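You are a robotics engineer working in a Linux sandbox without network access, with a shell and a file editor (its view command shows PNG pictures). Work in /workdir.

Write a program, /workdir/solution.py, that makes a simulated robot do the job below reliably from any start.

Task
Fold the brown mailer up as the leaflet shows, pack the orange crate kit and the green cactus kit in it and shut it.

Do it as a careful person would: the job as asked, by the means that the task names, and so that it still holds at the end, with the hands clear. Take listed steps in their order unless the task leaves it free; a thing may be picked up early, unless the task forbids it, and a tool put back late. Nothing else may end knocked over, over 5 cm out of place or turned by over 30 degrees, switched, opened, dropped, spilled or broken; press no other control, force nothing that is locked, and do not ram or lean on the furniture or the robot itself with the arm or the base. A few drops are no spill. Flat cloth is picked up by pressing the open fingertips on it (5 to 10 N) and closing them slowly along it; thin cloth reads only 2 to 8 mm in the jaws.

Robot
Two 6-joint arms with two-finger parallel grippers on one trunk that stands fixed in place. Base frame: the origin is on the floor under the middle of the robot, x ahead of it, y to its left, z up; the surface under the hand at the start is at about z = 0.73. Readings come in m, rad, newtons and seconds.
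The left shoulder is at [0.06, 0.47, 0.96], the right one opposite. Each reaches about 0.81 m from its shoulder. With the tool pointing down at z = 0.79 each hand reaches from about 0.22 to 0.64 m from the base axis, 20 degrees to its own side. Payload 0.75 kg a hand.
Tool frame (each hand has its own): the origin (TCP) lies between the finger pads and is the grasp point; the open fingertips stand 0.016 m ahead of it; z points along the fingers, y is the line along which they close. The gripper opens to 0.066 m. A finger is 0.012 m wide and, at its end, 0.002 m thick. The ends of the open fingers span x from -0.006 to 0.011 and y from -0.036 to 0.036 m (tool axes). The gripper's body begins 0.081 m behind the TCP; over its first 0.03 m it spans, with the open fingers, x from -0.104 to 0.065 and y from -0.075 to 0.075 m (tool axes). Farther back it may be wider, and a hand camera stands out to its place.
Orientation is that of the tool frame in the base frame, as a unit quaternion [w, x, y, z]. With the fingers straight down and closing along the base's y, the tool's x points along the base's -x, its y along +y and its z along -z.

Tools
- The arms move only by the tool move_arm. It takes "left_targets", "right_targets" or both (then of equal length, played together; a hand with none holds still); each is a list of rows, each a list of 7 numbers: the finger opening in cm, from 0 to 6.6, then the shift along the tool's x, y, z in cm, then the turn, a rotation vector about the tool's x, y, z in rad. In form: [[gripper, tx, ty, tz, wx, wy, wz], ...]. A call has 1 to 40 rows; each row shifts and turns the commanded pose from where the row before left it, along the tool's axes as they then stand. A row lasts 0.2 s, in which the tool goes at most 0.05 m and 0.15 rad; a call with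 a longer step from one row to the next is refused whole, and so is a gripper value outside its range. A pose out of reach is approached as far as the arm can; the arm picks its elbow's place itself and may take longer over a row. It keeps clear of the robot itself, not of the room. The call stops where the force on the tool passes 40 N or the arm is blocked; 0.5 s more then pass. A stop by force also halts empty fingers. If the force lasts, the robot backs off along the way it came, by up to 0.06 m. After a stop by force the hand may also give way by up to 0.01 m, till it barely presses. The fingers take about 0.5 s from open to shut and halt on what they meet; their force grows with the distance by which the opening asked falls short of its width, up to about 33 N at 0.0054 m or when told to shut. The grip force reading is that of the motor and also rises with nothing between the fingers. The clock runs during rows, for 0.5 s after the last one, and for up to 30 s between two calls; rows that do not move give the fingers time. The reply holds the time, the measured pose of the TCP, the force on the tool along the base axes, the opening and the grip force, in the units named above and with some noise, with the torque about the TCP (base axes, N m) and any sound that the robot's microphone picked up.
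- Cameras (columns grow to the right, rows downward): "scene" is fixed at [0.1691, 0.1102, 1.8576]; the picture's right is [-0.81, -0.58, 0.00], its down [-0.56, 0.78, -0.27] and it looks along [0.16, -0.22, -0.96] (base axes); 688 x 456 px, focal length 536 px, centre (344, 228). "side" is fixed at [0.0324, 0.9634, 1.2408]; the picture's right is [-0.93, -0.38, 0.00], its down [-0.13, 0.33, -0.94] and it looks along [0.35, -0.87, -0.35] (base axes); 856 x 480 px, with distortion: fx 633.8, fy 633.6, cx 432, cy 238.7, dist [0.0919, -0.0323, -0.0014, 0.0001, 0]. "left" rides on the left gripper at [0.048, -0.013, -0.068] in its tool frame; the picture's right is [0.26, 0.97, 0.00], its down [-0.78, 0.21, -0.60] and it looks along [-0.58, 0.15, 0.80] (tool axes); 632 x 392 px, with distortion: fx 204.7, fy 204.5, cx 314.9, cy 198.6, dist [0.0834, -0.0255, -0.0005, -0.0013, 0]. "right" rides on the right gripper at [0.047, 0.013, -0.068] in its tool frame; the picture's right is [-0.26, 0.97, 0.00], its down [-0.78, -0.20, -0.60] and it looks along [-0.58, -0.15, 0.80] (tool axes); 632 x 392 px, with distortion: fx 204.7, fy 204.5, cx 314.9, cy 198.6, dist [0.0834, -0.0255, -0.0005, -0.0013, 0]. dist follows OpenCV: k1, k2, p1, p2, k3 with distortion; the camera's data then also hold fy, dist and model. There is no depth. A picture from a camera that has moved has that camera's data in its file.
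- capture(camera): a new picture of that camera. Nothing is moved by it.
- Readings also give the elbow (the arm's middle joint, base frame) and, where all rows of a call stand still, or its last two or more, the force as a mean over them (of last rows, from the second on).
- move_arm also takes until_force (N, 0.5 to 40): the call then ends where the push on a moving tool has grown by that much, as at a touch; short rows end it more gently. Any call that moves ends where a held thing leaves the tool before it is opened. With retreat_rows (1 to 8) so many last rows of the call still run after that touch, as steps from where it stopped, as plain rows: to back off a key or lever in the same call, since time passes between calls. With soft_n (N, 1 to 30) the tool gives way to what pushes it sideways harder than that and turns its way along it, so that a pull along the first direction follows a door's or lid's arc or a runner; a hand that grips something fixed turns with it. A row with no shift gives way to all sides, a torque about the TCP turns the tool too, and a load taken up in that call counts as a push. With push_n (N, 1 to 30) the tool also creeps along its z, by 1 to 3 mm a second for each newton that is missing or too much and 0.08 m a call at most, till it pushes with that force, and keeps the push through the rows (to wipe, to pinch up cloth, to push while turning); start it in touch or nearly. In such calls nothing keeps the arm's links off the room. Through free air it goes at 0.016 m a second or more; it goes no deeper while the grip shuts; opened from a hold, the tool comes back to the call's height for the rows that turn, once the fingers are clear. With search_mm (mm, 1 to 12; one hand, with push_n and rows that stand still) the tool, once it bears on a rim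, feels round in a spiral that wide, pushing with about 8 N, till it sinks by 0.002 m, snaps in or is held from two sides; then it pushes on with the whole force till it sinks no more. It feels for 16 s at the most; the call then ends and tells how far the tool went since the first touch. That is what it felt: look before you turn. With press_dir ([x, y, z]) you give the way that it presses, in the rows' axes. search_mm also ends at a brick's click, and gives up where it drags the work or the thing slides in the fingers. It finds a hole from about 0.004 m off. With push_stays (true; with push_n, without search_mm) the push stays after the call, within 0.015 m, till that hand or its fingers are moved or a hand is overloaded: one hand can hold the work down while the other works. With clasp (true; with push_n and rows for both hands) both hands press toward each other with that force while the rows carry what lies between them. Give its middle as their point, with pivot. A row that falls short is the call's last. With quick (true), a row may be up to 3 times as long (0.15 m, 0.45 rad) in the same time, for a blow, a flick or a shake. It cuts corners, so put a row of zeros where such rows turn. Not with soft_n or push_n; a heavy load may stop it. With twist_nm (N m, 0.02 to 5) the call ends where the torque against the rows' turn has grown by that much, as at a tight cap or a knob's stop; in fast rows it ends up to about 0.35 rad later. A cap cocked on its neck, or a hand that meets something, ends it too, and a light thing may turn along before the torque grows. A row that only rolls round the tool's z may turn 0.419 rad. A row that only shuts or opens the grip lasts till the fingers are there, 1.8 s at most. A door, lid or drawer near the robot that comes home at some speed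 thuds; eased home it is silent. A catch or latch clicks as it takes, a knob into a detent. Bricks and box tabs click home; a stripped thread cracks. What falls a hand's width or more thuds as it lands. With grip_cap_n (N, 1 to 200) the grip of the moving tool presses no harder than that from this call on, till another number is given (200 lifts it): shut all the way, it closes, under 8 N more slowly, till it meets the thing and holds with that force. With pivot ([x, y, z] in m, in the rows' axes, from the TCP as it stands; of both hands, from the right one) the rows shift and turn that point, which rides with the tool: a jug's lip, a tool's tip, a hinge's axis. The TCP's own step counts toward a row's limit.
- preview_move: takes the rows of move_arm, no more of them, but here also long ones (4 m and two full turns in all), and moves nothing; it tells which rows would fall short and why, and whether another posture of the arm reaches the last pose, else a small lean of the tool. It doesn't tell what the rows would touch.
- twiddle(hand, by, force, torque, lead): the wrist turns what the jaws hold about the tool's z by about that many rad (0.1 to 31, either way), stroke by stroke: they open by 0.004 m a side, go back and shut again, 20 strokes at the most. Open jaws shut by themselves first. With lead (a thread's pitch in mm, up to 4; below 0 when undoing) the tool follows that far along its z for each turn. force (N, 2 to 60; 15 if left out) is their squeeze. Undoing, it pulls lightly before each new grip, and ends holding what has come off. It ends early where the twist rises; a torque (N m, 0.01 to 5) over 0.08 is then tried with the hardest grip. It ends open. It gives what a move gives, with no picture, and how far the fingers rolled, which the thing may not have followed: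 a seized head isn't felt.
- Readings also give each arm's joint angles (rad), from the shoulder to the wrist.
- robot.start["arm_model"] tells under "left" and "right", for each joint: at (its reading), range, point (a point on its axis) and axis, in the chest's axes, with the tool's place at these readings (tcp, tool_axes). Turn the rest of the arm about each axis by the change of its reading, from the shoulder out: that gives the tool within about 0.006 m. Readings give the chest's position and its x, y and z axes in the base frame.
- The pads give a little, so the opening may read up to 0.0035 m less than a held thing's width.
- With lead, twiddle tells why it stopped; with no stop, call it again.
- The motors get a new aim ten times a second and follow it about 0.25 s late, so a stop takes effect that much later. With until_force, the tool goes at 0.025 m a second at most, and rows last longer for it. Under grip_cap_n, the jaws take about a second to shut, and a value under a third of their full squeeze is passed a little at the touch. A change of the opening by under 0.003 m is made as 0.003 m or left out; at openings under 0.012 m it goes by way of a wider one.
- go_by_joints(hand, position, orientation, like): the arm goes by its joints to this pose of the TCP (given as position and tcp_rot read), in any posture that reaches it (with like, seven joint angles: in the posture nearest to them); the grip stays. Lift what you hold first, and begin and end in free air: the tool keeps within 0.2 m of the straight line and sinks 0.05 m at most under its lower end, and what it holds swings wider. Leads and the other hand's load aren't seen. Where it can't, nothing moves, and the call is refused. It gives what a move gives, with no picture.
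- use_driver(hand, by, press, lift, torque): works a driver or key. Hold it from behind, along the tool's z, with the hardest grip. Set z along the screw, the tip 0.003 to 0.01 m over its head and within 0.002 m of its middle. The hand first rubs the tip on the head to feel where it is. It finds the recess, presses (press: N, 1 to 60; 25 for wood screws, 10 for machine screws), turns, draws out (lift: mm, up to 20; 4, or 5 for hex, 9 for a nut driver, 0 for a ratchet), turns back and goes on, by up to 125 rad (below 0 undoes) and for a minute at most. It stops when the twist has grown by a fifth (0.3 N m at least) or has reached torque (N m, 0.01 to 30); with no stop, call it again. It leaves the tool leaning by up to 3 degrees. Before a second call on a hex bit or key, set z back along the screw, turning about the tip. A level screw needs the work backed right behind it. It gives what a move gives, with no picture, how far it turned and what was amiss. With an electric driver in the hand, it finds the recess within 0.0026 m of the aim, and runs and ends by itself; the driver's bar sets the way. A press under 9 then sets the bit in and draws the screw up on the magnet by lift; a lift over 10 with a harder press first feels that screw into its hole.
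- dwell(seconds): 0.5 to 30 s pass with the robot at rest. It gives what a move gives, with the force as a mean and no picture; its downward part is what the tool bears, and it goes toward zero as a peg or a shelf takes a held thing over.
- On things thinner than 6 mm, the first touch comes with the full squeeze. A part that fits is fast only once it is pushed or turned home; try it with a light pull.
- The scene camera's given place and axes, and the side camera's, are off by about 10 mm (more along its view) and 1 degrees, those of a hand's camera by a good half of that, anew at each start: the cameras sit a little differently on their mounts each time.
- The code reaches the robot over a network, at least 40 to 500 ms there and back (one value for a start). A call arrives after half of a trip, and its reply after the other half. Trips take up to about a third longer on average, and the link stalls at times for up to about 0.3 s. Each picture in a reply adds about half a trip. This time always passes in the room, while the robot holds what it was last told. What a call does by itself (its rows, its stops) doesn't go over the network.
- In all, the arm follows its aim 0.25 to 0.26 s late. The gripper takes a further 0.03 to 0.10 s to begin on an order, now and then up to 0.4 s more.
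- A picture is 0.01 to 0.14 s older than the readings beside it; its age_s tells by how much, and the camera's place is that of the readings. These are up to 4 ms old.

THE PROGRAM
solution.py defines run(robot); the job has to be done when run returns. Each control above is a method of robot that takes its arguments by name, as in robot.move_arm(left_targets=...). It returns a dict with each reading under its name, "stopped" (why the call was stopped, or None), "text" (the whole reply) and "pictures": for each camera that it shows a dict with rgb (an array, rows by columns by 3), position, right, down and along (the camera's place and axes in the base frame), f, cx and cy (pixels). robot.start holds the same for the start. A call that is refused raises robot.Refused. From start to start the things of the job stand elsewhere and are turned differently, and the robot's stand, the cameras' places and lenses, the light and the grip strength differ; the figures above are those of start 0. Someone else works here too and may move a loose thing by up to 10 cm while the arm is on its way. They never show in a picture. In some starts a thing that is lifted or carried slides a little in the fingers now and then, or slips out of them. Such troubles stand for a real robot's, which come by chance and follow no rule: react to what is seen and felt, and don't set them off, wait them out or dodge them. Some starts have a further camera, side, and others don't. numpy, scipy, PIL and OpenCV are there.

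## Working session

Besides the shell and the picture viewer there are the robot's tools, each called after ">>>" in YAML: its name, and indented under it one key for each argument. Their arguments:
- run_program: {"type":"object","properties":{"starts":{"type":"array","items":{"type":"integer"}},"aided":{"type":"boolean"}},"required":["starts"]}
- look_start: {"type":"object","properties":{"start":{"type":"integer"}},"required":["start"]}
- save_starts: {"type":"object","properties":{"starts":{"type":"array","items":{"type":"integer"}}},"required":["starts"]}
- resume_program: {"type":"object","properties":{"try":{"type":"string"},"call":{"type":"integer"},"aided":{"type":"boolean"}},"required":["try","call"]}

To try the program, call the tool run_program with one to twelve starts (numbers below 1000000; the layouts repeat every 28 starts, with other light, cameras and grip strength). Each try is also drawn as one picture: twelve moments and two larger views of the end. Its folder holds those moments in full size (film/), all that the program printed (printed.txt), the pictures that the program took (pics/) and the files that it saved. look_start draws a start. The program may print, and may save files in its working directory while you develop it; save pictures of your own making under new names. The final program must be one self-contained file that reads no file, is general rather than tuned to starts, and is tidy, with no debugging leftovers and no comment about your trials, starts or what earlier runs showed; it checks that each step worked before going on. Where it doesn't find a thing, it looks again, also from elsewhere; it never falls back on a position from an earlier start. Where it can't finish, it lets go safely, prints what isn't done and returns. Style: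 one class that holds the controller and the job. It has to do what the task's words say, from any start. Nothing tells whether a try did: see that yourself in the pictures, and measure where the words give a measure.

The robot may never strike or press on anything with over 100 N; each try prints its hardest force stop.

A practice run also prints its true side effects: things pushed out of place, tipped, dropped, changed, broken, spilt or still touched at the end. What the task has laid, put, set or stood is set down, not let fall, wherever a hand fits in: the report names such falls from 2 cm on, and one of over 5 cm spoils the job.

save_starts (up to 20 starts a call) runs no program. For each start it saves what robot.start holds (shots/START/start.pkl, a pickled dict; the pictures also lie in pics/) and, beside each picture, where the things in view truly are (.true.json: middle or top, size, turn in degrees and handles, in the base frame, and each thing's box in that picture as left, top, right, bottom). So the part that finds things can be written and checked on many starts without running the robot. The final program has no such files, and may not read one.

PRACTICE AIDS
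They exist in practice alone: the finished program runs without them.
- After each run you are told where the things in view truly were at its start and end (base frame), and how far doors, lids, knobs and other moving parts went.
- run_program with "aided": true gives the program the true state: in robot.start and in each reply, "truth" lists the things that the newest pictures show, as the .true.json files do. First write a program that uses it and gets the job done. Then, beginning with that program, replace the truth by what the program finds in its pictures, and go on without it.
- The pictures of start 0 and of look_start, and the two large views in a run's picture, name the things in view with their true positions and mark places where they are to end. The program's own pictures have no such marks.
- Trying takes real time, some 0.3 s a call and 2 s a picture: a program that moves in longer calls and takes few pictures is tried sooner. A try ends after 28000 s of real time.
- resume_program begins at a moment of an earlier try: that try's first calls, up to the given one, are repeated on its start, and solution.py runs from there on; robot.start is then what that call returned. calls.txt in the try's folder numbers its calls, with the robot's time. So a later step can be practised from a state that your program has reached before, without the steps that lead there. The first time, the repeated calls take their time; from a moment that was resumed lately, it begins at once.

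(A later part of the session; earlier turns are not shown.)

```bash
cd /workdir && ls -ldt --time-style=+%H:%M runs/11[2-5]* runs/10[5-9]* | awk '{printf "%s %s; ", $6,$7}'; echo; sed -n '/== 11/,/== 12/p' runs/114_start224/log.txt | cut -c1-230; echo; sed -n '/== 11/,/== 12/p' runs/112_start220/log.txt | cut -c1-230 | head -50
```

```text
15:32 runs/115_start301; 15:31 runs/115_start288; 15:31 runs/115_start289; 15:30 runs/115_start299; 15:30 runs/115_start283; 15:29 runs/115_start291; 15:28 runs/115_start304; 15:28 runs/115_start295; 15:28 runs/115_start305; 15:28 runs/115_start300; 15:27 runs/115_start302; 15:26 runs/115_start281; 14:30 runs/114_start251; 14:30 runs/114_start241; 14:29 runs/114_start236; 14:28 runs/114_start228; 14:28 runs/114_start224; 14:27 runs/114_start250; 14:27 runs/114_start237; 14:26 runs/114_start266; 14:26 runs/114_start247; 14:25 runs/114_start226; 14:24 runs/114_start230; 13:54 runs/114_start255; 13:39 runs/113_start231; 13:37 runs/113_start249; 13:36 runs/113_start238; 13:34 runs/113_start234; 13:34 runs/113_start242; 13:33 runs/113_start229; 13:31 runs/113_start240; 12:59 runs/113_start227; 12:24 runs/112_start221; 12:21 runs/112_start203; 12:17 runs/112_start207; 12:14 runs/112_start197; 12:14 runs/112_start201; 12:13 runs/112_start210; 12:11 runs/112_start205; 12:06 runs/112_start212; 12:06 runs/112_start220; 11:39 runs/112_start206; 11:35 runs/112_start199; 11:34 runs/112_start214; 09:20 runs/109_start133; 09:08 runs/108_start133; 09:04 runs/107_start133; 08:55 runs/106_start133; 08:42 runs/105_start133; 
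== 11 fold the left side wall (call 316, 486s, real 1085s cpu 86s)
321 492s look42 hold_floor>hold:1124 q0.25  | 393,-112,-92 F=78 B=59 lfe=85 lbe=83 rw=-3 rfe=87 rbe=84
328 500s look43 hold_floor>drag:1162 q0.24 B~56 | 380,-90,-92 F=78 B=59 lfe=84 lbe=83 rfe=87 rbe=84
333 505s look44 raise_side>pry:1207 q0.22 B~56 | 380,-90,-92 F=78 B=59 lfe=84 lbe=83 rfe=87 rbe=84
335 510s   squeezed le-2,-2,-0 g66.1 re-2,1,2 g26.2 | 380,-90,-92 F=78 B=59 lfe=84 lbe=83 rfe=87 rbe=84
   hoped 0.267 unchanged 0.258 True
341 516s look45 fold_side>raise_side:1754 q0.27 lo~2 | 380,-90,-92 F=78 B=59 li=22 lfe=84 lbe=83 rfe=87 rbe=84
   hoped 0.272 unchanged 0.124 True
348 527s look46 fold_side>raise_side:1765 q0.27  | 380,-90,-92 F=78 B=59 lo=36 li=23 lfe=85 lbe=83 rfe=87 rbe=84
351 537s   twist le-1,0,-1 g2.2 re-2,1,3 g26.2 | 380,-90,-92 F=78 B=59 lo=3 lt=89 li=6 lfe=85 lbe=83 rfe=87 rbe=84
   hoped 0.244 unchanged 0.234 True
357 546s look47 fold_side>stand_walls:1845 q0.24  | 383,-93,-92 F=78 lo=24 lt=52 li=6 lfe=85 lbe=83 rw=-3 rfe=87 rbe=84
   hoped 0.244 unchanged 0.245 False
361 552s look48 stand_walls>hold_upright:1814 q0.25  | 383,-93,-92 F=78 lo=25 lt=51 li=6 lfe=85 lbe=83 rfe=87 rbe=84
368 565s   front le-0,2,2 g2.2 re3,-1,-3 g37.9 | 382,-93,-92 F=88 lo=25 lt=50 li=6 lfe=85 lbe=83 rw=-3 rfe=87 rbe=84
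   hoped 0.247 unchanged 0.247 True
372 566s look49 stand_walls>hold_upright:1814 q0.25  | 382,-93,-92 B=59 lo=26 lt=50 li=6 lfe=85 lbe=83 rw=-3 rfe=87 rbe=84
375 574s   back le-1,3,2 g2.2 re2,3,2 g1.9 | 383,-94,-92 tilt2 F=88 B=91 lo=18 lt=55 li=6 lfe=85 lbe=83 rw=-3 rfe=87 rbe=90
   hoped 0.141 unchanged 0.087 True
378 574s look50 fold_side>stand_walls:1853 q0.14 F~85 | 383,-94,-92 tilt2 F=88 B=91 lo=18 lt=55 li=6 lfe=85 lbe=84 rw=-3 rfe=87 rbe=89
   hoped 0.188 unchanged 0.186 False
384 582s look51 fold_side>let_side_go:1798 q0.19 lo~26 li~4 | 383,-94,-92 tilt2 F=88 B=92 lt=45 li=15 rw=-3 rfe=87 rbe=89
386 588s   closed le6,0,5 g57.3 re3,2,1 g1.9 | 381,-96,-92 tilt1 B=92 lo=62 lt=65 li=27 lfe=86 lbe=89 rw=-3 rfe=87 rbe=90
387 589s   eased le6,-0,5 g57.3 re0,-0,-0 g1.9 | 381,-96,-92 tilt1 B=92 lo=62 lt=65 li=27 lfe=86 lbe=88 rw=-3 rfe=87 rbe=90
388 590s   eased le6,-0,5 g57.3 re0,-0,-1 g1.9 | 380,-97,-92 tilt1 B=92 lo=62 lt=65 li=27 lfe=86 lbe=88 rw=-3 rfe=87 rbe=90
389 590s   eased le7,0,5 g57.3 re1,-0,-2 g1.9 | 380,-97,-92 tilt2 B=92 lo=62 lt=65 li=27 lfe=86 lbe=88 rw=-3 rfe=87 rbe=90
390 591s   eased le7,0,6 g57.3 re1,-1,-3 g1.9 | 380,-97,-92 tilt2 B=92 lo=61 lt=65 li=27 lfe=86 lbe=88 rw=-3 rfe=87 rbe=90
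391 592s   eased le7,0,6 g57.3 re2,-2,-4 g1.9 | 379,-98,-92 tilt2 B=92 lo=60 lt=65 li=27 lfe=86 lbe=88 rw=-3 rfe=87 rbe=90
392 593s   eased le7,0,6 g57.3 re2,-2,-5 g1.9 | 379,-98,-92 tilt1 B=92 lo=60 lt=65 li=27 lfe=86 lbe=88 rw=-3 rfe=87 rbe=90
393 594s   eased le7,0,7 g57.3 re3,-2,-6 g1.9 | 379,-99,-92 tilt1 B=92 lo=60 lt=65 li=27 lfe=86 lbe=88 rw=-3 rfe=87 rbe=90
394 594s   eased le7,1,7 g57.3 re4,-3,-7 g1.9 | 379,-99,-92 tilt1 B=92 lo=59 lt=65 li=27 lfe=86 lbe=88 rw=-3 rfe=87 rbe=90
395 595s   eased le7,1,7 g57.3 re5,-3,-8 g1.9 | 379,-100,-92 tilt1 B=92 lo=58 lt=65 li=27 lfe=86 lbe=88 rw=-3 rfe=87 rbe=90
396 596s   eased le8,1,7 g57.3 re5,-3,-7 g1.9 | 379,-100,-93 tilt1 B=91 lo=58 lt=65 li=27 lfe=86 lbe=88 rw=-3 rfe=87 rbe=90
397 597s   eased le8,1,7 g57.3 re5,-3,-8 g1.9 | 379,-100,-93 tilt2 B=91 lo=58 lt=65 li=27 lfe=86 lbe=88 rw=-3 rfe=87 rbe=90
398 598s   eased le8,1,8 g57.3 re5,-3,-8 g1.9 | 379,-101,-93 tilt2 B=90 lo=58 lt=65 li=27 lfe=86 lbe=87 rw=-3 rfe=87 rbe=89
399 599s   up le8,-8,3 g57.4 re6,-3,-8 g1.9 | 374,-106,-90 tilt1 B=90 lo=87 lt=54 li=24 lfe=89 lbe=89 rw=-3 rfe=87 rbe=93
402 599s look52 fold_side>roll_over:1892 q0.15  | 374,-106,-90 tilt1 B=90 lo=87 lt=54 li=24 lfe=89 lbe=89 rw=-3 rfe=87 rbe=93
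403 602s   up le6,-9,-0 g57.4 re6,-3,-8 g1.9 | 367,-110,-85 tilt2 B=90 lo=90 lt=55 li=24 lfe=90 lbe=90 rw=-3 rfe=87 rbe=98
404 605s   in le1,15,10 g38.2 re18,-0,-10 g2.1 [o88.6 t91.3 tab 48.9,9.4] | 383,-115,-94 F=87 B=90 lo=89 lt=91 li=59 lfe=89 lbe=89 rw=-3 rfe=87 rbe=91
404 605s   mishap: the side wall does not roll le1,15,10 g38.2 re18,-0,-10 g2.1 [o88.6 t91.3 tab 48.9,9.4] | 383,-115,-94 F=87 B=90 lo=89 lt=91 li=59 lfe=89 lbe=89 rw=-3 rfe=87 rbe=91
   hoped 0.278 unchanged 0.231 True
414 617s look53  q0.28 F~87 B~71 lt~30 li~49 | 370,-113,-88 lo=49 lt=49 li=27 lfe=85 lbe=83 rw=-3 rfe=87 rbe=80
419 627s look54 hold_floor>hold:1124 q0.27 lt~29 li~50 | 370,-113,-88 F=87 B=72 lo=49 lt=49 li=27 lfe=85 lbe=83 rfe=87 rbe=80
   STOPPED drag>slide:1145 stopped in row 4 (right hand): the force on the tool passed its limit at 40 N (the reading
429 638s look55 hold_floor>drag:1162 q0.26 lt~28 li~51 | 383,-89,-88 F=83 B=68 lo=46 lt=49 li=27 lfe=84 lbe=83 rfe=87 rbe=80
   hoped 0.261 unchanged 0.260 False
436 651s look56 fold_side>stand_walls:1845 q0.27 lt~31 li~46 | 382,-90,-89 F=83 lt=49 li=27 rw=-3 rfe=87 rbe=80
   hoped 0.274 unchanged 0.275 False
440 658s look57 stand_walls>hold_upright:1814 q0.28 lt~33 li~44 | 382,-90,-89 F=83 B=68 lt=49 li=27 rw=-3 rfe=87 rbe=80
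447 670s   front le-2,-0,-0 g57.0 re-0,-4,-9 g37.9 | 383,-89,-88 F=89 B=67 lt=49 rw=-3 rfe=87 rbe=80
   hoped 0.277 unchanged 0.276 False
451 671s look58 stand_walls>hold_upright:1814 q0.28 lt~36 | 383,-89,-88 F=89 B=67 lt=49 rw=-3 rfe=87 rbe=80
454 680s   back le-2,0,0 g57.0 re4,1,-1 g1.9 | 393,-85,-96 tilt3 F=90 B=89 lt=49 ro=3 rw=-3 rfe=86 rbe=83
   hoped 0.144 unchanged 0.107 True
457 680s look59 fold_side>stand_walls:1853 q0.14 E-0,-4,1 lt~39 | 393,-85,-96 tilt3 F=90 B=89 lt=49 ro=3 rw=-3 rfe=86 rbe=82
459 686s   closed le6,1,2 g57.0 re4,1,-1 g1.9 | 393,-86,-96 tilt2 B=89 lo=82 lt=52 li=27 lfe=89 lbe=89 rw=-3 rfe=85 rbe=82
460 687s   eased le7,2,2 g57.0 re-0,-0,-0 g1.9 | 393,-86,-96 tilt2 B=89 lo=82 lt=52 li=27 lfe=89 lbe=89 rw=-3 rfe=85 rbe=82
461 688s   eased le7,2,2 g57.0 re-0,-0,-1 g1.9 | 393,-86,-96 tilt2 B=89 lo=81 lt=52 li=27 lfe=89 lbe=89 rw=-3 rfe=85 rbe=82
462 689s   eased le7,2,2 g57.0 re-0,-0,-2 g1.9 | 393,-86,-96 tilt2 B=89 lo=81 lt=53 li=27 lfe=89 lbe=89 rw=-3 rfe=85 rbe=82
463 690s   eased le7,2,2 g57.0 re0,-0,-3 g1.9 | 393,-86,-96 tilt2 B=89 lo=81 lt=53 li=27 lfe=89 lbe=89 rw=-3 rfe=84 rbe=82
464 690s   eased le7,2,3 g57.0 re1,-0,-4 g1.9 | 393,-86,-96 tilt2 B=89 lo=80 lt=53 li=27 lfe=89 lbe=89 rw=-3 rfe=84 rbe=81
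465 691s   eased le7,2,3 g57.0 re1,-1,-5 g1.9 | 393,-86,-96 tilt2 B=89 lo=80 lt=53 li=27 lfe=89 lbe=89 rw=-3 rfe=84 rbe=81
466 692s   eased le8,2,3 g57.0 re1,-1,-6 g1.9 | 392,-86,-97 tilt2 B=89 lo=79 lt=53 li=27 lfe=89 lbe=89 rw=-3 rfe=84 rbe=81
467 693s   eased le8,2,3 g57.0 re1,-2,-7 g1.9 | 392,-87,-97 tilt2 B=89 lo=79 lt=53 li=27 lfe=89 lbe=88 rw=-3 rfe=84 rbe=81
468 694s   eased le8,2,4 g57.0 re2,-2,-8 g1.9 | 392,-87,-97 tilt2 B=89 lo=78 lt=53 li=27 lfe=89 lbe=88 rw=-3 rfe=84 rbe=81
469 694s   eased le8,2,4 g57.0 re2,-2,-9 g1.9 | 392,-87,-97 tilt2 B=89 lo=78 lt=53 li=27 lfe=89 lbe=88 rw=-3 rfe=84 rbe=81
470 695s   eased le8,2,4 g57.0 re3,-3,-10 g1.9 | 391,-88,-97 tilt1 B=89 lo=77 lt=54 li=27 lfe=88 lbe=88 rw=-3 rfe=84 rbe=81
471 696s   eased le8,2,4 g57.0 re3,-3,-11 g1.9 | 391,-88,-97 tilt1 B=89 lo=76 lt=54 li=27 lfe=88 lbe=88 rw=-3 rfe=84 rbe=81
472 696s   eased le8,3,5 g57.0 re4,-4,-12 g1.9 | 390,-89,-97 tilt1 B=89 lo=75 lt=54 li=27 lfe=88 lbe=88 rw=-3 rfe=84 rbe=81
473 697s   eased le8,3,5 g57.0 re5,-4,-13 g1.9 | 390,-90,-97 tilt1 B=88 lo=75 lt=54 li=27 lfe=88 lbe=88 rw=-3 rfe=84 rbe=81
474 699s   up le6,-4,1 g57.4 re8,-4,-13 g1.9 | 387,-95,-95 F=90 lo=90 lt=50 li=27 lfe=90 lbe=90 rw=-3 rfe=84 rbe=84
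477 699s look60 fold_side>roll_over:1892 q0.26 lbe~83 | 387,-95,-95 F=90 lo=90 lt=50 li=27 lfe=90 lbe=90 rw=-3 rfe=84 rbe=84
478 702s   up le4,0,1 g57.6 re9,-3,-13 g2.1 | 386,-99,-94 F=90 lo=90 lt=50 li=27 lfe=90 lbe=90 rw=-3 rfe=84 rbe=86
479 705s   in le4,-1,-1 g38.4 re12,-2,-12 g1.9 [o88.8 t98.0 tab 49.2,8.3] | 386,-101,-94 F=90 B=88 lo=89 lt=98 li=52 lfe=89 lbe=89 rw=-3 rfe=84 rbe=85
480 707s   in le4,-0,-0 g15.1 re10,-4,-12 g1.9 [o89.3 t73.7 tab 72.5,2.8] | 386,-98,-95 F=90 B=88 lo=89 lt=74 li=98 lfe=90 lbe=90 rw=-3 rfe=84 rbe=84
483 710s   clamped le1,2,-0 g9.7 re10,-4,-12 g1.9 [o89.9 t69.3 tab 80.2,2.5] | 387,-98,-95 F=90 B=88 lo=90 lt=69 li=110 lfe=90 lbe=90 rw=-3 rfe=84 rbe=83
   TEXT latch>rock:1917 heard: click, click
484 712s   rocked le2,3,-2 g9.6 re12,-3,-12 g1.9 [o90.4 t80.6 tab 81.4,1.1] CLICK | 387,-100,-96 F=90 B=88 lo=90 lt=81 li=100 lfe=90 lbe=90 rw=-3 rfe=84 rbe=84
487 714s   opened le-1,-1,-5 g22.1 re10,-4,-12 g1.9 [o89.6 t80.3 tab 80.2,1.2] CLICK | 387,-97,-96 F=90 B=88 lo=90 lt=80 li=99 lfe=90 lbe=90 rw=-3 rfe=84 rbe=83
498 727s look61 fold_side:1992 q0.27  | 393,-92,-99 F=90 B=88 lo=90 lt=80 li=99 lfe=90 lbe=90 rw=-3
501 733s   clamped le2,2,0 g8.4 re2,-4,-4 g40.9 CLICK | 396,-95,-99 F=90 B=88 lo=90 lt=81 li=100 lfe=90 lbe=90 rw=-3 rfe=84
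   hoped 0.299 unchanged 0.299 False
509 740s look62 fold_side:1997 q0.31 F~90 B~87 | 391,-40,-91 lo=90 lt=81 li=99 lfe=90 lbe=90 rw=-3
== 12 fold the right side wall (call 510, 743s, real 1680s cpu 139s)

== 11 fold the right side wall (call 336, 493s, real 1169s cpu 103s)
341 498s look44 hold_floor>hold:1120 q0.29  | 399,-40,-96 F=77 B=56 L=-3 lfe=88 lbe=82 rfe=83 rbe=83
346 503s look45 square>hold:1120 q0.25  | 400,-42,-96 F=77 B=56 lfe=88 lbe=82 rw=-3 rfe=83 rbe=83
356 513s look46 hold_floor>square:1168 q0.25 B~54 | 405,-40,-92 F=77 B=57 lfe=88 lbe=82 rw=-3 rfe=83 rbe=83
363 518s look47 hold_floor>drag:1151 q0.24  | 396,-29,-92 F=77 B=58 lfe=88 lbe=82 rw=-3 rfe=83 rbe=83
368 523s look48 raise_side>pry:1191 q0.24  | 396,-29,-92 F=77 B=58 lfe=88 lbe=82 rfe=83 rbe=83
370 529s   squeezed le-8,4,0 g25.4 re-2,0,-0 g66.1 | 396,-29,-92 F=77 B=58 lfe=88 lbe=82 rfe=83 rbe=83
   hoped 0.289 unchanged 0.287 True
376 535s look49 fold_side>raise_side:1693 q0.29  | 395,-28,-92 F=77 B=58 lfe=88 lbe=82 ri=12 rfe=83 rbe=83
   hoped 0.304 unchanged 0.170 True
383 546s look50 fold_side>raise_side:1704 q0.30  | 395,-28,-92 F=77 B=58 lfe=87 lbe=82 ro=34 rt=5 ri=18 rfe=84 rbe=83
386 557s   twist le-8,3,0 g25.3 re1,1,0 g2.4 | 395,-28,-92 F=77 B=58 lfe=87 lbe=82 ro=5 rt=86 ri=8 rfe=84 rbe=83
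   hoped 0.278 unchanged 0.263 True
392 566s look51 fold_side>stand_walls:1771 q0.28 lw~9 | 396,-26,-92 F=77 lfe=87 lbe=82 ro=31 rt=48 ri=8 rw=-3 rfe=84 rbe=83
   hoped 0.261 unchanged 0.261 False
396 573s look52 stand_walls>hold_upright:1750 q0.27  | 397,-26,-92 tilt1 F=77 lfe=87 lbe=82 ro=31 rt=48 ri=8 rw=-3 rfe=84 rbe=83
403 586s   front le-2,2,-3 g38.0 re2,3,1 g2.3 | 396,-23,-91 tilt1 F=89 B=58 lfe=88 lbe=82 ro=30 rt=48 ri=8 rfe=84 rbe=83
   hoped 0.216 unchanged 0.214 True
407 587s look53 stand_walls>hold_upright:1750 q0.22 lw~8 | 396,-23,-91 tilt1 B=58 L=-3 lfe=88 lbe=82 ro=30 rt=48 ri=8 rfe=84 rbe=83
410 597s   back le-3,2,-0 g2.2 re1,3,2 g2.3 | 395,-22,-91 tilt2 F=89 B=92 lfe=88 lbe=88 ro=28 rt=49 ri=8 rfe=84 rbe=88
   hoped 0.166 unchanged 0.091 True
413 597s look54 fold_side>stand_walls:1779 q0.17  | 395,-22,-91 tilt2 F=89 B=92 lfe=88 lbe=88 ro=28 rt=49 ri=8 rfe=84 rbe=88
   hoped 0.230 unchanged 0.231 False
419 605s look55 fold_side>let_side_go:1734 q0.24  | 396,-21,-90 F=89 B=92 L=-3 lfe=88 lbe=88 ro=27 rt=43 ri=13
421 612s   closed le-4,1,-1 g2.0 re1,-2,-1 g56.5 | 397,-20,-89 B=92 lfe=88 lbe=87 ro=68 rt=65 ri=22 rw=-3 rfe=87 rbe=89
422 613s   up le-5,1,-1 g2.0 re4,-1,-3 g57.2 | 392,-15,-93 B=92 lfe=88 lbe=91 ro=78 rt=66 ri=26 rw=-4 rfe=88 rbe=89
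423 616s   in le-6,2,-0 g2.0 re4,-2,-5 g37.2 [o88.9 t50.5 tab 61.1,8.7] | 392,-15,-93 F=87 B=92 lfe=88 lbe=91 ro=89 rt=50 ri=110 rfe=89 rbe=90
424 618s   in le-6,2,0 g2.0 re-1,-2,-5 g15.1 [o90.4 t59.7 tab 81.5,3.5] | 392,-15,-93 F=87 B=91 lfe=88 lbe=91 ro=90 rt=60 ri=120 rfe=90 rbe=90
427 620s   clamped le-2,-1,-0 g2.0 re0,-0,-3 g8.8 [o90.3 t61.1 tab 81.5,3.3] | 391,-20,-91 F=87 B=91 lfe=88 lbe=88 ro=90 rt=61 ri=119 rfe=90 rbe=90
428 622s   rocked le-3,-1,-0 g2.0 re1,1,-4 g9.7 [o90.4 t63.1 tab 81.5,3.1] | 391,-20,-91 F=87 B=91 lfe=88 lbe=88 ro=90 rt=63 ri=117 rfe=90 rbe=90
431 625s   opened le-3,-1,-0 g2.0 re3,1,-5 g22.1 [o89.9 t64.5 tab 76.7,3.2] | 392,-20,-91 F=87 B=91 lfe=88 lbe=88 ro=90 rt=64 ri=111 rfe=90 rbe=90
434 628s   clamped le-2,-2,0 g2.0 re0,0,-1 g8.8 [o90.2 t65.0 tab 81.5,2.9] | 392,-21,-90 F=87 B=91 lfe=88 lbe=87 ro=90 rt=65 ri=115 rfe=90 rbe=90
435 630s   rocked le-2,-2,0 g2.0 re1,1,-2 g9.6 [o90.4 t66.6 tab 81.5,2.7] | 392,-21,-90 F=87 B=91 lfe=88 lbe=88 ro=90 rt=67 ri=113 rfe=90 rbe=90
438 632s   opened le-2,-2,0 g2.0 re2,-1,-5 g22.1 [o89.6 t65.5 tab 73.4,3.5] | 392,-21,-90 F=87 B=91 lfe=88 lbe=88 ro=90 rt=66 ri=107 rfe=90 rbe=90
441 635s   clamped le-2,-2,0 g2.0 re0,0,-0 g8.8 [o89.9 t70.0 tab 81.4,2.4] | 392,-21,-90 B=91 lfe=88 lbe=87 ro=90 rt=70 ri=110 rw=-4 rfe=90 rbe=90
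442 637s   rocked le-2,-2,0 g2.0 re1,1,-1 g9.7 [o90.0 t70.2 tab 81.5,2.4] | 392,-21,-90 B=91 lfe=88 lbe=87 ro=90 rt=70 ri=110 rw=-4 rfe=90 rbe=90
445 640s   opened le-2,-2,0 g2.0 re1,-1,-5 g22.2 [o90.3 t68.0 tab 71.1,3.4] | 392,-21,-90 B=91 lfe=88 lbe=88 ro=90 rt=68 ri=103 rw=-4 rfe=90 rbe=90
448 642s   clamped le-3,-2,0 g2.0 re-0,0,-0 g8.8 [o90.0 t68.9 tab 81.5,2.5] | 392,-21,-90 B=91 lfe=88 lbe=87 ro=90 rt=69 ri=111 rw=-4 rfe=90 rbe=90
449 644s   rocked le-3,-2,0 g2.0 re1,1,-1 g9.6 [o90.4 t72.4 tab 81.4,2.1] | 392,-21,-90 B=91 lfe=88 lbe=87 ro=90 rt=72 ri=108 rw=-4 rfe=90 rbe=90
452 647s   opened le-3,-2,0 g2.0 re2,-0,-4 g22.2 [o90.1 t68.5 tab 73.8,3.0] | 392,-21,-90 B=91 lfe=88 lbe=87 ro=90 rt=68 ri=105 rw=-4 rfe=90 rbe=90
455 650s   clamped le-3,-2,-0 g2.0 re-0,0,-0 g8.8 [o90.1 t67.6 tab 81.4,2.7] | 393,-22,-89 B=91 lfe=87 lbe=87 ro=90 rt=68 ri=112 rw=-4 rfe=90 rbe=90
456 652s   rocked le-3,-2,-0 g2.0 re1,0,-1 g9.6 [o90.2 t68.5 tab 81.5,2.5] | 393,-22,-89 B=91 lfe=87 lbe=87 ro=90 rt=68 ri=112 rw=-4 rfe=90 rbe=90
459 654s   opened le-3,-2,-0 g2.0 re1,-1,-5 g22.0 [o89.2 t62.8 tab 68.1,5.0] | 393,-22,-89 B=91 lfe=87 lbe=87 ro=89 rt=63 ri=105 rw=-4 rfe=89 rbe=90
462 657s   clamped le-3,-2,-0 g2.0 re-0,0,-0 g8.8 [o90.0 t68.8 tab 81.5,2.5] | 393,-21,-89 B=91 lfe=87 lbe=87 ro=90 rt=69 ri=111 rw=-4 rfe=90 rbe=90
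463 659s   rocked le-3,-2,-0 g2.0 re1,0,-1 g9.6 [o90.1 t69.4 tab 81.4,2.5] | 393,-21,-89 F=86 lfe=87 lbe=87 ro=90 rt=69 ri=111 rw=-4 rfe=90 rbe=90
466 662s   opened le-3,-2,-0 g2.0 re1,-1,-4 g22.1 [o89.4 t65.1 tab 71.3,4.0] | 394,-21,-89 F=86 B=91 lfe=87 lbe=87 ro=89 rt=65 ri=106 rfe=89 rbe=90
469 664s   clamped le-3,-2,-0 g2.0 re0,0,-0 g8.6 [o90.1 t65.6 tab 81.4,2.9] | 394,-22,-89 B=91 lfe=87 lbe=86 ro=90 rt=66 ri=114 rw=-4 rfe=90 rbe=90
470 666s   rocked le-3,-2,-0 g2.0 re1,1,-1 g9.5 [o90.3 t67.1 tab 81.4,2.7] | 394,-22,-89 F=85 lfe=87 lbe=86 ro=90 rt=67 ri=113 rw=-4 rfe=90 rbe=90
473 669s   opened le-3,-2,-0 g2.0 re1,-1,-5 g22.1 [o89.2 t63.0 tab 68.2,4.9] | 394,-22,-89 F=85 lfe=87 lbe=86 ro=89 rt=63 ri=105 rw=-4 rfe=89 rbe=90
476 672s   clamped le-3,-2,-0 g2.0 re-0,0,-0 g8.6 [o90.2 t64.6 tab 81.4,3.0] | 394,-21,-89 B=91 lfe=87 lbe=87 ro=90 rt=65 ri=115 rw=-4 rfe=90 rbe=90
```

```bash
cd /workdir && sed -n 1517,1535p solution.py; grep -n "EARS_AT\|SIDE_AT\|PACKING_AT\|^WORK" solution.py; cat dev/DR; cat dev/dry.py; sed -n 795,920p solution.py
```

```text
    def park_kits(self):
        self.step_aside(*HANDS)
        far = {name: norm((self.locate_kit(name) - self.shoulder["left"])[:2, 3]) for name in KITS}
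        return all(self.park(name) for name in sorted(KITS, key=far.get))

    def bring_box(self):
        """Pushes the finished tray by a side wall, should it no longer stand within both hands' easy reach."""
        way = PACKING_AT - self.state[PART["mailer"]][:2]
        if norm(way) > 0.025:
            hand = "right" if way[1] > 0 else "left"
            self.hold_rim(hand)
            self.drag(hand, PACKING_AT)
            self.leave_rim(hand)
            self.stand_by(hand)

    def berth(self, name):
        """Where a kit belongs: lengthwise from front to back, with room for the tuck in front of it."""
        return self.mailer() @ pose(mm(KITS[name][3], 7, 3))

708:WORK = pose([0.338, -0.045, TABLE], turn(2, -90))      # where the blank is folded: its lid away from the robot
740:WALLS_AT, PACKING_AT = (0.387, -0.072), (0.365, -0.015)
741:EARS_AT = {"left": (0.395, -0.112), "right": (0.395, -0.072)}
742:SIDE_AT = {"left": (0.385, -0.085), "right": (0.397, -0.028)}
1524:        way = PACKING_AT - self.state[PART["mailer"]][:2]
1528:            self.drag(hand, PACKING_AT)
1741:        self.hold_floor(OTHER[hand], 20, -10, 70, EARS_AT[hand], 0.012)
2000:        self.hold_floor(holder, 15 if first else 24, -17, 68, SIDE_AT[hand], 0.008 if first else 0.02)
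2027:            self.carry(hand, SIDE_AT[holder] if first else PACKING_AT)
#!/bin/bash
# DR layout first last pattern : dry run, only serious lines (or lines matching pattern)
cd /workdir; dev/DRY $1 $2 $3 2>&1 | grep -E "REACH|LIM|SING|Error|Traceback|line |==|cmd ([0-9]|1[0-3]|-[0-9]+)( |$)|table=-|plate=-${4:+|$4}" | cut -c1-${W:-130}
"""dry run of the whole job: python3 dev/dry.py start first last"""
import sys,os,json,glob; sys.path.insert(0,'/workdir/dev')
from geo import *
import traceback
import core; core.match_kit=lambda n,v,a,r:(0,a)
class D(Dry,Packer):
    def grip(s,h,g,cap=200):
        s.goal[h]=(s.goal[h][0],g,s.goal[h][2]); s.heard+='click' if s.clicky else ''
        s.readings[h+'_finger_gap']=g if g else .009 if traceback.extract_stack()[-2].name=="clamp_side" else s.width if cap<50 else .002; return s.readings[h+'_finger_gap']
    clicky=False; width=.009
    def tamp(s,h): s.clicky=True; Packer.tamp(s,h); s.clicky=False
    def look(s,*n): return [None]*3
    def lag(s,h): return 0
    def locate_kit(s,n): s.width=KITS[n][1]; return s.kits.setdefault(n,getattr(s,"drawn",None))
    def draw_in(s,n): print("   draw_in",n); s.drawn=shifted(s.kits[n],[-.045,0,0]); Packer.draw_in(s,n)
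    def find_kit(s,n,h,near): return near
    def in_box(s,n): return s.berth(n)
    def lid_down(s): return True
    def ease_ear(s,h): s.fold['back']=88
    def take(s,h,n,k,g,a):
        if abs(a[2,2])<.92 or apart(g,a)[1]>.01: print('   pulled',h,n,k[:2,3]*1000,'slope',round(np.degrees(np.arcsin(-g[2,2]))),'end',round(g[1,3]*1000),'askew',round(np.degrees(apart(g,a)[1])))
        Packer.take(s,h,n,k,g,a)
    def resync(s,h): pass
    def view(s,h): return None
    def slide(s,h,by): s.last=h; return Packer.slide(s,h,by)
    def calibrate(s):
        for l,r in zip(*map(s.viewpoints,HANDS)): s.fly(gap=OPEN,left=l,right=r)
        print('   views',[int((s.viewpoints(h)[0]-s.spot(h,*VIEWS[0],WORK))[1,3]*1000) for h in HANDS],int((s.mailer()-WORK)[1,3]*1000))
        return True
    def find_mailer(s): s.step_aside(*HANDS); return True
    def withdraw(s): raise SystemExit('withdraw')
    def probe(s,t):
        if 'mishap' in t: print(t)
for n in map(int,sys.argv[1].split(',')):
    d=D(R0(n)); d.verbose=bool(os.environ.get('V'))
    T={t['name']:t for f in glob.glob(f'/workdir/shots/{n}/pics/*.true.json') for t in json.load(open(f))['things']}
    m=T['brown mailer']; d.begin(*m['centre'][:2],m['yaw'])
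    for k in KITS:
        t=next(t for a,t in T.items() if a.startswith(k)); d.kits[k]=pose([t["centre"][0]+float(os.environ.get("DX",0)),t["centre"][1],TABLE],turn(2,t['yaw']-90))
    for i,(what,*step) in enumerate(d.steps()):
        if int(sys.argv[2])<=i<=int(sys.argv[3]):
            KITS_PARKED[:]=[1]*(3<=i<13); r=d.rows; d.attempt(what,*step); print(f'== {n}: {i} {what} {(d.rows-r)*.2:.0f}s')
    if os.environ.get('SHOW'): d.show(*map(int,os.environ['SHOW'].split(',')))
        joints = self.joints[hand] if joints is None else joints
        return self.shoulder[hand] @ nudge(stand) @ forward(joints + offset)[0]

    def sampled(self, hand, keys, speed, spin):
        """The way through the key frames (pose, opening, force), cut into rows."""
        rows, last = [], self.goal[hand]
        for key in keys:
            key = key if isinstance(key, tuple) else (key,)
            frame = key[0]
            gap = key[1] if len(key) > 1 and key[1] is not None else last[1]
            force = np.array(key[2], float) if len(key) > 2 else np.zeros(3)
            distance, angle = apart(last[0], frame)
            count = int(np.ceil(max(distance / speed / 0.2, angle / spin / 0.2, norm(force - last[2]) / 8, 0.5)))
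            for share in np.arange(1, count + 1) / count:
                rows.append((between(last[0], frame, share), last[1] + share * (gap - last[1]),
                             last[2] + share * (force - last[2])))
            last = (frame, gap, force)
        return rows

    def aims(self, hand, rows):
        """What to command so that the soft, sticking joints follow these rows."""
        shoulder, q, way = self.shoulder[hand], self.planned[hand], self.way[hand]
        offset, stand, _ = self.state[PART[hand]].reshape(3, 6)
        for frame, gap, force in rows:
            wanted = inverse(inv(shoulder @ nudge(stand)) @ frame, q + offset) - offset
            load = GIVE * (forward(wanted)[1].T @ force)
            way = np.clip(way + wrap(wanted - q) / 0.002, -1, 1)
            q = wanted
            up, down = self.trail[hand]
            trail = (up + down) / 2 + way * (up - down) / 2
            aim = leaned(shoulder @ forward(q + load + trail)[0], shoulder[:3, 3])
            yield aim @ pose(-FINGERTIP), gap, q, way

    def move(self, speed=0.2, spin=0.65, rest=0, free=False, grip=None, **paths):
        """Plays the hands' paths together; a path that is not played in full is an error."""
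        rows = {h: self.sampled(h, p if isinstance(p, list) else [p], speed, spin) for h, p in paths.items()}
        count = max(map(len, rows.values())) + rest
        plans = {h: list(self.aims(h, r + r[-1:] * (count - len(r)))) for h, r in rows.items()}
        still = {h: (self.aim[h], self.goal[h][1]) for h in HANDS}
        for h in plans:
            self.goal[h], self.planned[h], self.way[h] = rows[h][-1], *plans[h][-1][2:]
        whole = self.play([still | {h: plans[h][i][:2] for h in plans} for i in range(count)], list(plans), grip)
        if not whole:
            for h in HANDS if self.readings["stopped"] else plans:
                self.aim[h], self.planned[h] = self.read_tcp(h), self.joints[h]
                self.goal[h] = (self.tip(h), self.goal[h][1], np.zeros(3))
            raise RuntimeError(self.readings["stopped"] or "a pose is out of reach")
        for h in plans if free else ():
            _, _, q, way = plans[h][-1]
            error = np.clip(wrap(q - self.joints[h]), -0.01, 0.01) * (STICK > 0)
            self.trail[h] += 0.35 * error * np.array([way > 0.9, way < -0.9])

    def play(self, stations, hands, grip):
        """Commands these poses and openings in turn.

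        Card that slides out from between the jaws is no reason to give up, nor is a single force stop:
        much of the force that is read is the joints' own friction. Nor is a row that falls a little short.
        """
        options, excuses = {} if grip is None else {"grip_cap_n": grip}, "left the tool|force on the tool"
        while stations:
            table, leads_to = {h: [] for h in hands}, []
            for i, station in enumerate(stations):
                sizes = [apart(self.aim[h], station[h][0]) for h in hands]
                parts = int(np.ceil(max(max(d / 0.049, a / 0.148, 0.5) for d, a in sizes)))
                if len(leads_to) + parts > 40:
                    break
                leads_to += [i] * parts
                for h in hands:
                    start, (end, gap) = self.aim[h], station[h]
                    for share in np.arange(1, parts + 1) / parts:
                        here = between(start, end, share)
                        step = inv(self.aim[h]) @ here
                        table[h].append([min(max(gap * 100, 0), 6.6), *step[:3, 3] * 100, *rotvec(step[:3, :3])])
                        self.aim[h] = here
            reply = self.robot.move_arm(**{h + "_targets": t for h, t in table.items()}, **options)
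            self.note(reply)
            self.heard += reply["text"]
            stop = re.search(rf"row (\d+).*({excuses})", reply["stopped"] or "")
            if stop:
                self.aim = {h: self.read_tcp(h) for h in HANDS}
                for h in hands if "force" in stop[2] else ():
                    self.resync(h)
                stations, hands, options = stations[leads_to[min(int(stop[1]), len(leads_to)) - 1]:], HANDS, {}
                excuses = "left the tool" if "force" in stop[2] else excuses
                continue
            short = [h for h in hands if f"{h} hand out of reach" in reply["text"]]
            misses = [float(miss) for miss in re.findall(r"short by (\d+\.\d+) m", reply["text"])]
            if reply["stopped"] or not all([self.resync(h) for h in short]) or sum(misses) > 0.02:
                return False
            stations = stations[leads_to[-1] + 1:]
        return True

    def grip(self, hand, gap, cap=200):
        """Works the jaws alone and waits for them. Returns their opening."""
        self.goal[hand] = (self.goal[hand][0], gap, self.goal[hand][2])
        self.play([{h: (self.aim[h], self.goal[h][1]) for h in HANDS}] * 2, [hand], cap)
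        return self.readings[hand + "_finger_gap"]

    def resync(self, hand):
        """Has the robot take up a hand's pose anew, so that what it commands is again what is reckoned with here."""
        try:
            self.note(self.robot.go_by_joints(hand=hand, position=list(self.readings[hand + "_position"]),
                                              orientation=list(self.readings[hand + "_tcp_rot"]),
                                              like=list(self.readings[hand + "_joint angles"])))
        except self.robot.Refused:
            return False
        self.aim[hand] = self.read_tcp(hand)
        return True

    def lag(self, hand):
        return apart(self.tip(hand), self.goal[hand][0])[0]

    def at_ease(self, hand, frame, bend=0.35):
        """Whether the arm takes this pose well within its limits, with the gripper off the robot's plate."""
        q = inverse(inv(self.shoulder[hand]) @ frame)
        return (q[1] < 1.11 and 0.58 < q[2] < 2.85 and bend < q[4] < 2.0 and max(abs(q[3]), abs(q[5])) < 2.8
                and plate_room(frame)[0] > 0.01)

    def reaching(self, hand, point, roll, steepest):
        """The steepest pose, pointing away from the shoulder, that takes the fingertips to a point; or None."""
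        x, y, _ = point - self.shoulder[hand][:3, 3]
        frames = (pose(point, facing(np.degrees(np.arctan2(y, x)), slope, roll * SIDE[hand]))
                  for slope in range(steepest, 44, -2))
        return next((frame for frame in frames if self.at_ease(hand, frame, 0.2)), None)

    # --- Calibrating and looking ------------------------------------------------------------------
```

```bash
cd /workdir && cat dev/mock.py | head -80; cat dev/ed.py; cat dev/final.py
```

```text
import pickle,glob,json,time
from core import *
np.set_printoptions(precision=1,suppress=True,linewidth=190)
class R:
    def __init__(s,n): s.start=pickle.load(open(f'/workdir/shots/{n%28}/start.pkl','rb'))
def packer(n): return Packer(R(n))
def asp(p,cam):
    p=dict(p,camera=cam); p['given']=given_pose(p)
    if cam in HANDS: p['given']=inv(p['tcp'][cam]@pose(FINGERTIP))@p['given']; p['alljoints']=p['joints']; p['joints']=p['joints'][cam]
    p['seen']=features(p['rgb']); return p
def sub(p,*pairs):
    p=p if p.startswith('/') else '/workdir/src/'+p; s=open(p).read()
    for a,b in pairs:
        assert s.count(a)==1,(p,a,s.count(a)); s=s.replace(a,b)
    open(p,'w').write(s)
def cut(p,a,b,new):
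    p=p if p.startswith('/') else '/workdir/src/'+p; s=open(p).read(); i=s.index(a); j=s.index(b,i+1) if b else len(s)
    open(p,'w').write(s[:i]+new+s[j:])
"""builds the self-contained program from src, without the development hooks"""
import sys,re,glob; sys.path.insert(0,'/workdir/dev')
HEAD='''"""Folds a flat mailer into a box, packs the orange and the green kit into it and shuts it.

The arms and cameras are first calibrated on the flat blank. From then on a model of the mailer's panels is fitted to
the pictures before and after each fold, and a step whose check fails is done again from where things then stand.
One hand always steadies the light box while the other folds. Forces are applied by aiming the soft joints beyond
what they touch. Lengths are in metres, but in millimetres where they belong to the mailer or a kit.
"""
'''
TOP={'a_base':'The robot, and poses','b_mailer':'The mailer','c_vision':'Seeing the flat blank','d_edges':'Seeing the mailer while it is folded',
     'e_labels':'Seeing the kits','n_tracking':'The job'}
BODY={'m_motion':'Moving the arms','n_seeing':'Calibrating and looking','o_hands':'What the hands can do with card','p_blank':'The flat blank',
      'q_kits':'The kits','r_walls':'The front and back walls','s_sides':'The side walls','v_lid':'The lid','x_job':'The job'}
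def rule(t,ind=''): return f'{ind}# --- {t} '.ljust(100,'-')
def text():
    tops,bodies=[],[]
    for f in sorted(glob.glob('/workdir/src/*.py')):
        n=f.split('/')[-1][:-3]; top,*body=re.split(r'^class \w+:\n',open(f).read(),flags=re.M)
        top=top.strip('\n')
        if n=='a_base':
            imports,top=top.split('HANDS = (',1); tops.append(imports.strip('\n')); top='HANDS = ('+top
        if top: tops.append((rule(TOP[n])+'\n\n' if n in TOP else '')+top)
        bodies+=[(rule(BODY[n],'    ')+'\n\n' if n in BODY else '')+b.strip('\n') for b in body]
    t='\n\n\n'.join(tops)+'\n\n\nclass Packer:\n    """The controller of the two arms, and the job."""\n\n'+'\n\n'.join(bodies)+'\n'
    t=t[:t.index('\n    def probe(')]
    t=t.replace('''        except RuntimeError as error:
            self.probe(f"cut short: {error}")
''','''        except RuntimeError:
''')
    t=re.sub(r'^ *self\.(probe|note_down)\(.*\)\n','',t,flags=re.M)
    t=t.replace('        self.likeness, shape = best\n','        shape = best[1]\n')
    return HEAD+t.rstrip('\n')+'\n\n\ndef run(robot):\n    Packer(robot).run()\n'
if __name__=='__main__': open(sys.argv[1] if sys.argv[1:] else '/workdir/solution.py','w').write(text())
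```

```bash
cd /workdir && cat dev/geo.py | head -120; sed -n 2036,2054p solution.py
```

```text
"""dry run: kinematics and clearances of the job's paths, no simulator"""
import pickle,os
from core import *
import core
from scipy.spatial import cKDTree
np.set_printoptions(precision=1,suppress=True,linewidth=190)
def boxpts(x,y,z,step=8):
    g=[np.linspace(a,b,max(2,int((b-a)/step)+1)) for a,b in(x,y,z)]
    P=np.stack(np.meshgrid(*g),-1).reshape(-1,3)
    return P[np.any([np.isin(P[:,i],(g[i][0],g[i][-1])) for i in range(3)],0)]
def parts(hand,gap):
    out={}
    for s,n in((1,'f+'),(-1,'f-')):
        P=[]
        for d in np.r_[0:30:2,30:98:5]:
            w=4.8+min(d,75)*.31; t=2+min(d,75)*.39
            for u in np.linspace(-1,1,5):
                P+= [(u*w,s*gap*500,-d),(u*max(4.8,w*.45),s*(gap*500+t),-d)]
        out[n]=np.array(P)
    out['rail']=boxpts((-23,17),(-75,75),(-131,-97))
    out['d405']=np.vstack([boxpts((-110,-62),(-22,22),(-166,-100)),boxpts((-62,-20),(-15,15),(-150,-125))])
    out['cam']=boxpts((34,60),np.array((-12,12))+13*SIDE[hand],(-104,-80))
    out['body']=boxpts((-25,25),(-30,30),(-230,-131),12)
    return {k:v/1000 for k,v in out.items()}
def panel_pts(name,step=.003):
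    o=np.array(PANELS[name][3],np.float32)/1000; lo,hi=o.min(0),o.max(0)
    G=np.stack(np.meshgrid(*[np.linspace(a,b,int((b-a)/step)+2) for a,b in zip(lo,hi)]),-1).reshape(-1,2)
    G=G[[cv2.pointPolygonTest(o*1000,tuple(map(float,g*1000)),True)>-.1 for g in G]]
    return np.c_[G,np.full(len(G),.0015)]
PP={n:panel_pts(n) for n in PANELS}; TREES={n:cKDTree(p) for n,p in PP.items()}
OBST=[('CACTI',(.419,.154,.73),(.62,.7,.778)),('KIT',(.3,.262,.73),(.39,.5,.748))]; KITS_PARKED=[]
def clear(hand,T,gap,M,fold,lim=8,skip=()):
    res={}; F=panel_frames(fold)
    W=np.vstack([apply(M@F[n],corners(n,0)) for n in PANELS]); W=W[W[:,2]<.778]; d=np.minimum(W[:,0]-.419,W[:,1]-.154).max()*1000
    if d>-3: res['card','CACTI']=-d
    for k,P in parts(hand,gap).items():
        W=apply(T,P)
        if k[0]!='f':
            z=(W[:,2].min()-TABLE)*1000
            if z<lim: res[k,'table']=z
        for nm,lo,hi in OBST:
            d=np.linalg.norm(np.maximum(np.maximum(np.array(lo)-W,W-np.array(hi)),0),axis=1).min()*1000
            if d<10 and (nm=='CACTI' or KITS_PARKED): res[k,nm]=d
        d=np.hypot(np.maximum(W[:,0]-.18,0),np.maximum(W[:,2]-.835,0)).min()*1000
        if d<lim+5: res[k,'plate']=d
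        for n in PANELS:
            if n in skip or (k[0]=='f' and np.allclose(F[n],np.eye(4))): continue
            d=TREES[n].query(apply(inv(M@F[n]),W),distance_upper_bound=.03)[0].min()*1000-1.5
            if d<(lim if k[0]!='f' else lim/2): res[k,n]=d
    return res
def hands_apart(A,B):
    a,b=[np.vstack([apply(T,p) for p in parts(h,g).values()]) for h,(T,g) in zip(HANDS,(A,B))]
    return cKDTree(a).query(b)[0].min()*1000
def draw(items,M,fold,views=((-90,35),(0,10),(-90,90)),size=520,scale=1000,centre=(0,.02,.08)):
    ims=[]; F=panel_frames(fold)
    for az,el in views:
        e=np.array([np.cos(rad(az))*np.cos(rad(el)),np.sin(rad(az))*np.cos(rad(el)),np.sin(rad(el))]); r=np.array([-np.sin(rad(az)),np.cos(rad(az)),0]); u=np.cross(e,r)
        px=lambda P:np.round(np.c_[(P-centre)@r,-(P-centre)@u]*scale+size/2).astype(np.int32)
        im=np.full((size,size,3),255,np.uint8)
        for n in PANELS: cv2.polylines(im,[px(apply(F[n],corners(n,.0015)))],True,(30,90,160),1,cv2.LINE_AA)
        for h,T,g in items:
            for k,P in parts(h,g).items(): cv2.polylines(im,[cv2.convexHull(px(apply(inv(M)@T,P)))],True,(200,0,0) if h=='left' else (0,130,0),1,cv2.LINE_AA)
        ims.append(im)
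    return np.hstack(ims)
class R0:
    class Refused(Exception): pass
    def __init__(s,n): s.start=pickle.load(open(f'/workdir/shots/{n%28}/start.pkl','rb'))
class Dry:
    """mixin: replaces motion and sight"""
    verbose=True
    def begin(s,x,y,yaw): s.state[-3:]=x,y,rad(yaw); s.rows=0; s.n=0; s.cmd={}; s.snaps=[]
    def p(s,*a): print(*a)
    def move(s,speed=.2,spin=.65,rest=0,free=False,**paths):
        import traceback
        extra={k:paths.pop(k) for k in list(paths) if k not in HANDS}
        rows={h:s.sampled(h,p if isinstance(p,list) else [p],speed,spin) for h,p in paths.items()}
        N=max(map(len,rows.values())); s.rows+=N+rest+3; s.n+=1; worst={}; msg=[]; hh=ca=1e3; lo={h:np.full(6,9.) for h in rows}; hi={h:-lo[h] for h in rows}; jump=0
        for i in range(N):
            for h,r in rows.items():
                s.goal[h]=T,g,f=r[min(i,len(r)-1)]; q=inverse(inv(s.shoulder[h])@T,s.joints[h]); jump=max(jump,np.abs(q-s.joints[h]).max()); s.joints[h]=s.planned[h]=q
                lo[h]=np.minimum(lo[h],q); hi[h]=np.maximum(hi[h],q)
                s.cmd[h]=leaned(s.shoulder[h]@forward(q+GIVE*(forward(q)[1].T@f))[0],s.shoulder[h][:3,3]),g
                for k,d in clear(h,T,g,s.mailer(),s.fold).items(): worst[(h[0],)+k]=min(d,worst.get((h[0],)+k,99))
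            hh=min(hh,hands_apart(*[s.goal[h][:2] for h in HANDS]))
            if hh<70 and len(s.cmd)==2: ca=min(ca,hands_apart(*[s.cmd[h] for h in HANDS]))
        for h in rows:
            if lo[h][2]<.55: msg.append(f'{h} REACH q3={lo[h][2]:.2f}')
            if lo[h][4]<.26 and hi[h][4]>-.26: msg.append(f'{h} SING q5={lo[h][4]:.2f}..{hi[h][4]:.2f}')
            if hi[h][1]>1.14: msg.append(f'{h} Q2LIM {hi[h][1]:.2f}')
            if hi[h][4]>2.1 or lo[h][4]<-1.75: msg.append(f'{h} Q5LIM')
            for j in(3,5):
                if max(hi[h][j],-lo[h][j])>2.9: msg.append(f'{h} Q{j+1}LIM {lo[h][j]:.2f}..{hi[h][j]:.2f}')
        if jump>.45: msg.append(f'JUMP {jump:.2f}')
        if hh<20 or ca<12: msg.append(f'HANDS {hh:.0f} cmd {ca:.0f}')
        st=[f'{f.name}:{f.lineno}' for f in traceback.extract_stack()[:-1] if f.name not in('<module>','run','attempt','fly')][-2:]
        c=' '.join(f"{a}.{b}/{''.join(w[0] for w in n.split()) if ' ' in n else n}={d:.0f}" for (a,b,n),d in worst.items())
        if s.verbose or msg or c: print(s.n,'>'.join(st),''.join(h[0] for h in rows),N,*msg,c)
        s.snaps.append(([(h,*s.goal[h][:2]) for h in HANDS],s.mailer(),dict(s.fold)))
        return True
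    def tip(s,hand,joints=None,state=None): return s.shoulder[hand]@forward(s.joints[hand] if joints is None else joints)[0]
    def show(s,*ns,**k): cv2.imwrite('/workdir/tmp/a.png',np.vstack([draw(*s.snaps[n-1],**k) for n in ns]))
def cloud(hand,T,gap,every=3): return np.vstack([apply(T,p[::every]) for p in parts(hand,gap).values()])
def card(M,fold,raised=True):
    F=panel_frames(fold); P=[apply(M@F[n],PP[n][::2]) for n in PANELS if not np.allclose(F[n],np.eye(4))]
    return np.vstack(P) if P else np.zeros((0,3))
def kin_margin(d,h,T):
    q=inverse(inv(d.shoulder[h])@T,np.array([0,0,1.5,0,1.,0]))
    return min((q[2]-.55)*100,(1.15-q[1])*200,(abs(q[4])-.26)*100,(2.1-q[4])*100,(2.9-abs(q[5]))*100,(2.9-abs(q[3]))*100)
def search_holder(d,h,others,folds,ranges,n=1500,gap=0,top=5,z=3):
    """others: (pose,gap) of the other hand; folds: fold dicts; ranges: x,y,az,slope,roll"""
    o='left' if h=='right' else 'right'; M=d.mailer()
    TH=cKDTree(np.vstack([cloud(o,k[0],k[1]) for k in others])); C=np.vstack([card(M,f) for f in folds]+[np.full((1,3),9.)]); TC=cKDTree(C)
    PS=parts(h,gap); P=np.vstack([p[::3] for p in PS.values()]); B=np.vstack([p[::3] for k,p in PS.items() if k[0]!='f'])
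    def score(v):
        T=d.spot(h,(v[0],v[1],z),*v[2:]); k=kin_margin(d,h,T)
        if k<0: return (k,k,0,0,0)
        W=apply(T,P); b=apply(T,B)
        s=(k+15,TH.query(W,distance_upper_bound=.06)[0].min()*1000-8,TC.query(W,distance_upper_bound=.06)[0].min()*1000,min((b[:,2].min()-TABLE)*1000,np.hypot(np.maximum(W[:,0]-.18,0),np.maximum(W[:,2]-.835,0)).min()*1000))
        return (min(s),*s)
    R=np.array(ranges,float); rng=np.random.default_rng(0); V=rng.uniform(R[:,0],R[:,1],(n//2,5)); S=[score(v) for v in V]
    def hold_rim(self, hand):
        """Stands two fingertips on a finished side wall, in place of the other hand's."""
        if OTHER[hand] in self.on_rim:
            self.leave_rim(OTHER[hand])
            self.fly(**{OTHER[hand]: self.spot(OTHER[hand], (170, -40, 140), 180, 55, 120)})
        if hand in self.on_rim:
            return
        self.fly(gap=0.045, **{hand: [self.spot(hand, (170, -40, 140), 180, 55, 120),
                                      self.spot(hand, (111, -16, 102), 176, 50, 180)]})
        self.look()
        rim = self.spot(hand, (86, -16, 67), 176, 50, 180)
        self.move(speed=0.06, **{hand: [self.beside(hand, rim, 2, 0, 8), rim, (rim, None, [0, 0, -17])]})
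        self.on_rim.add(hand)

    def leave_rim(self, hand):
        rim = self.goal[hand][0]
        self.on_rim.discard(hand)
        self.move(speed=0.1, **{hand: [rim, self.beside(hand, rim, 45, -5, 40)]})
```

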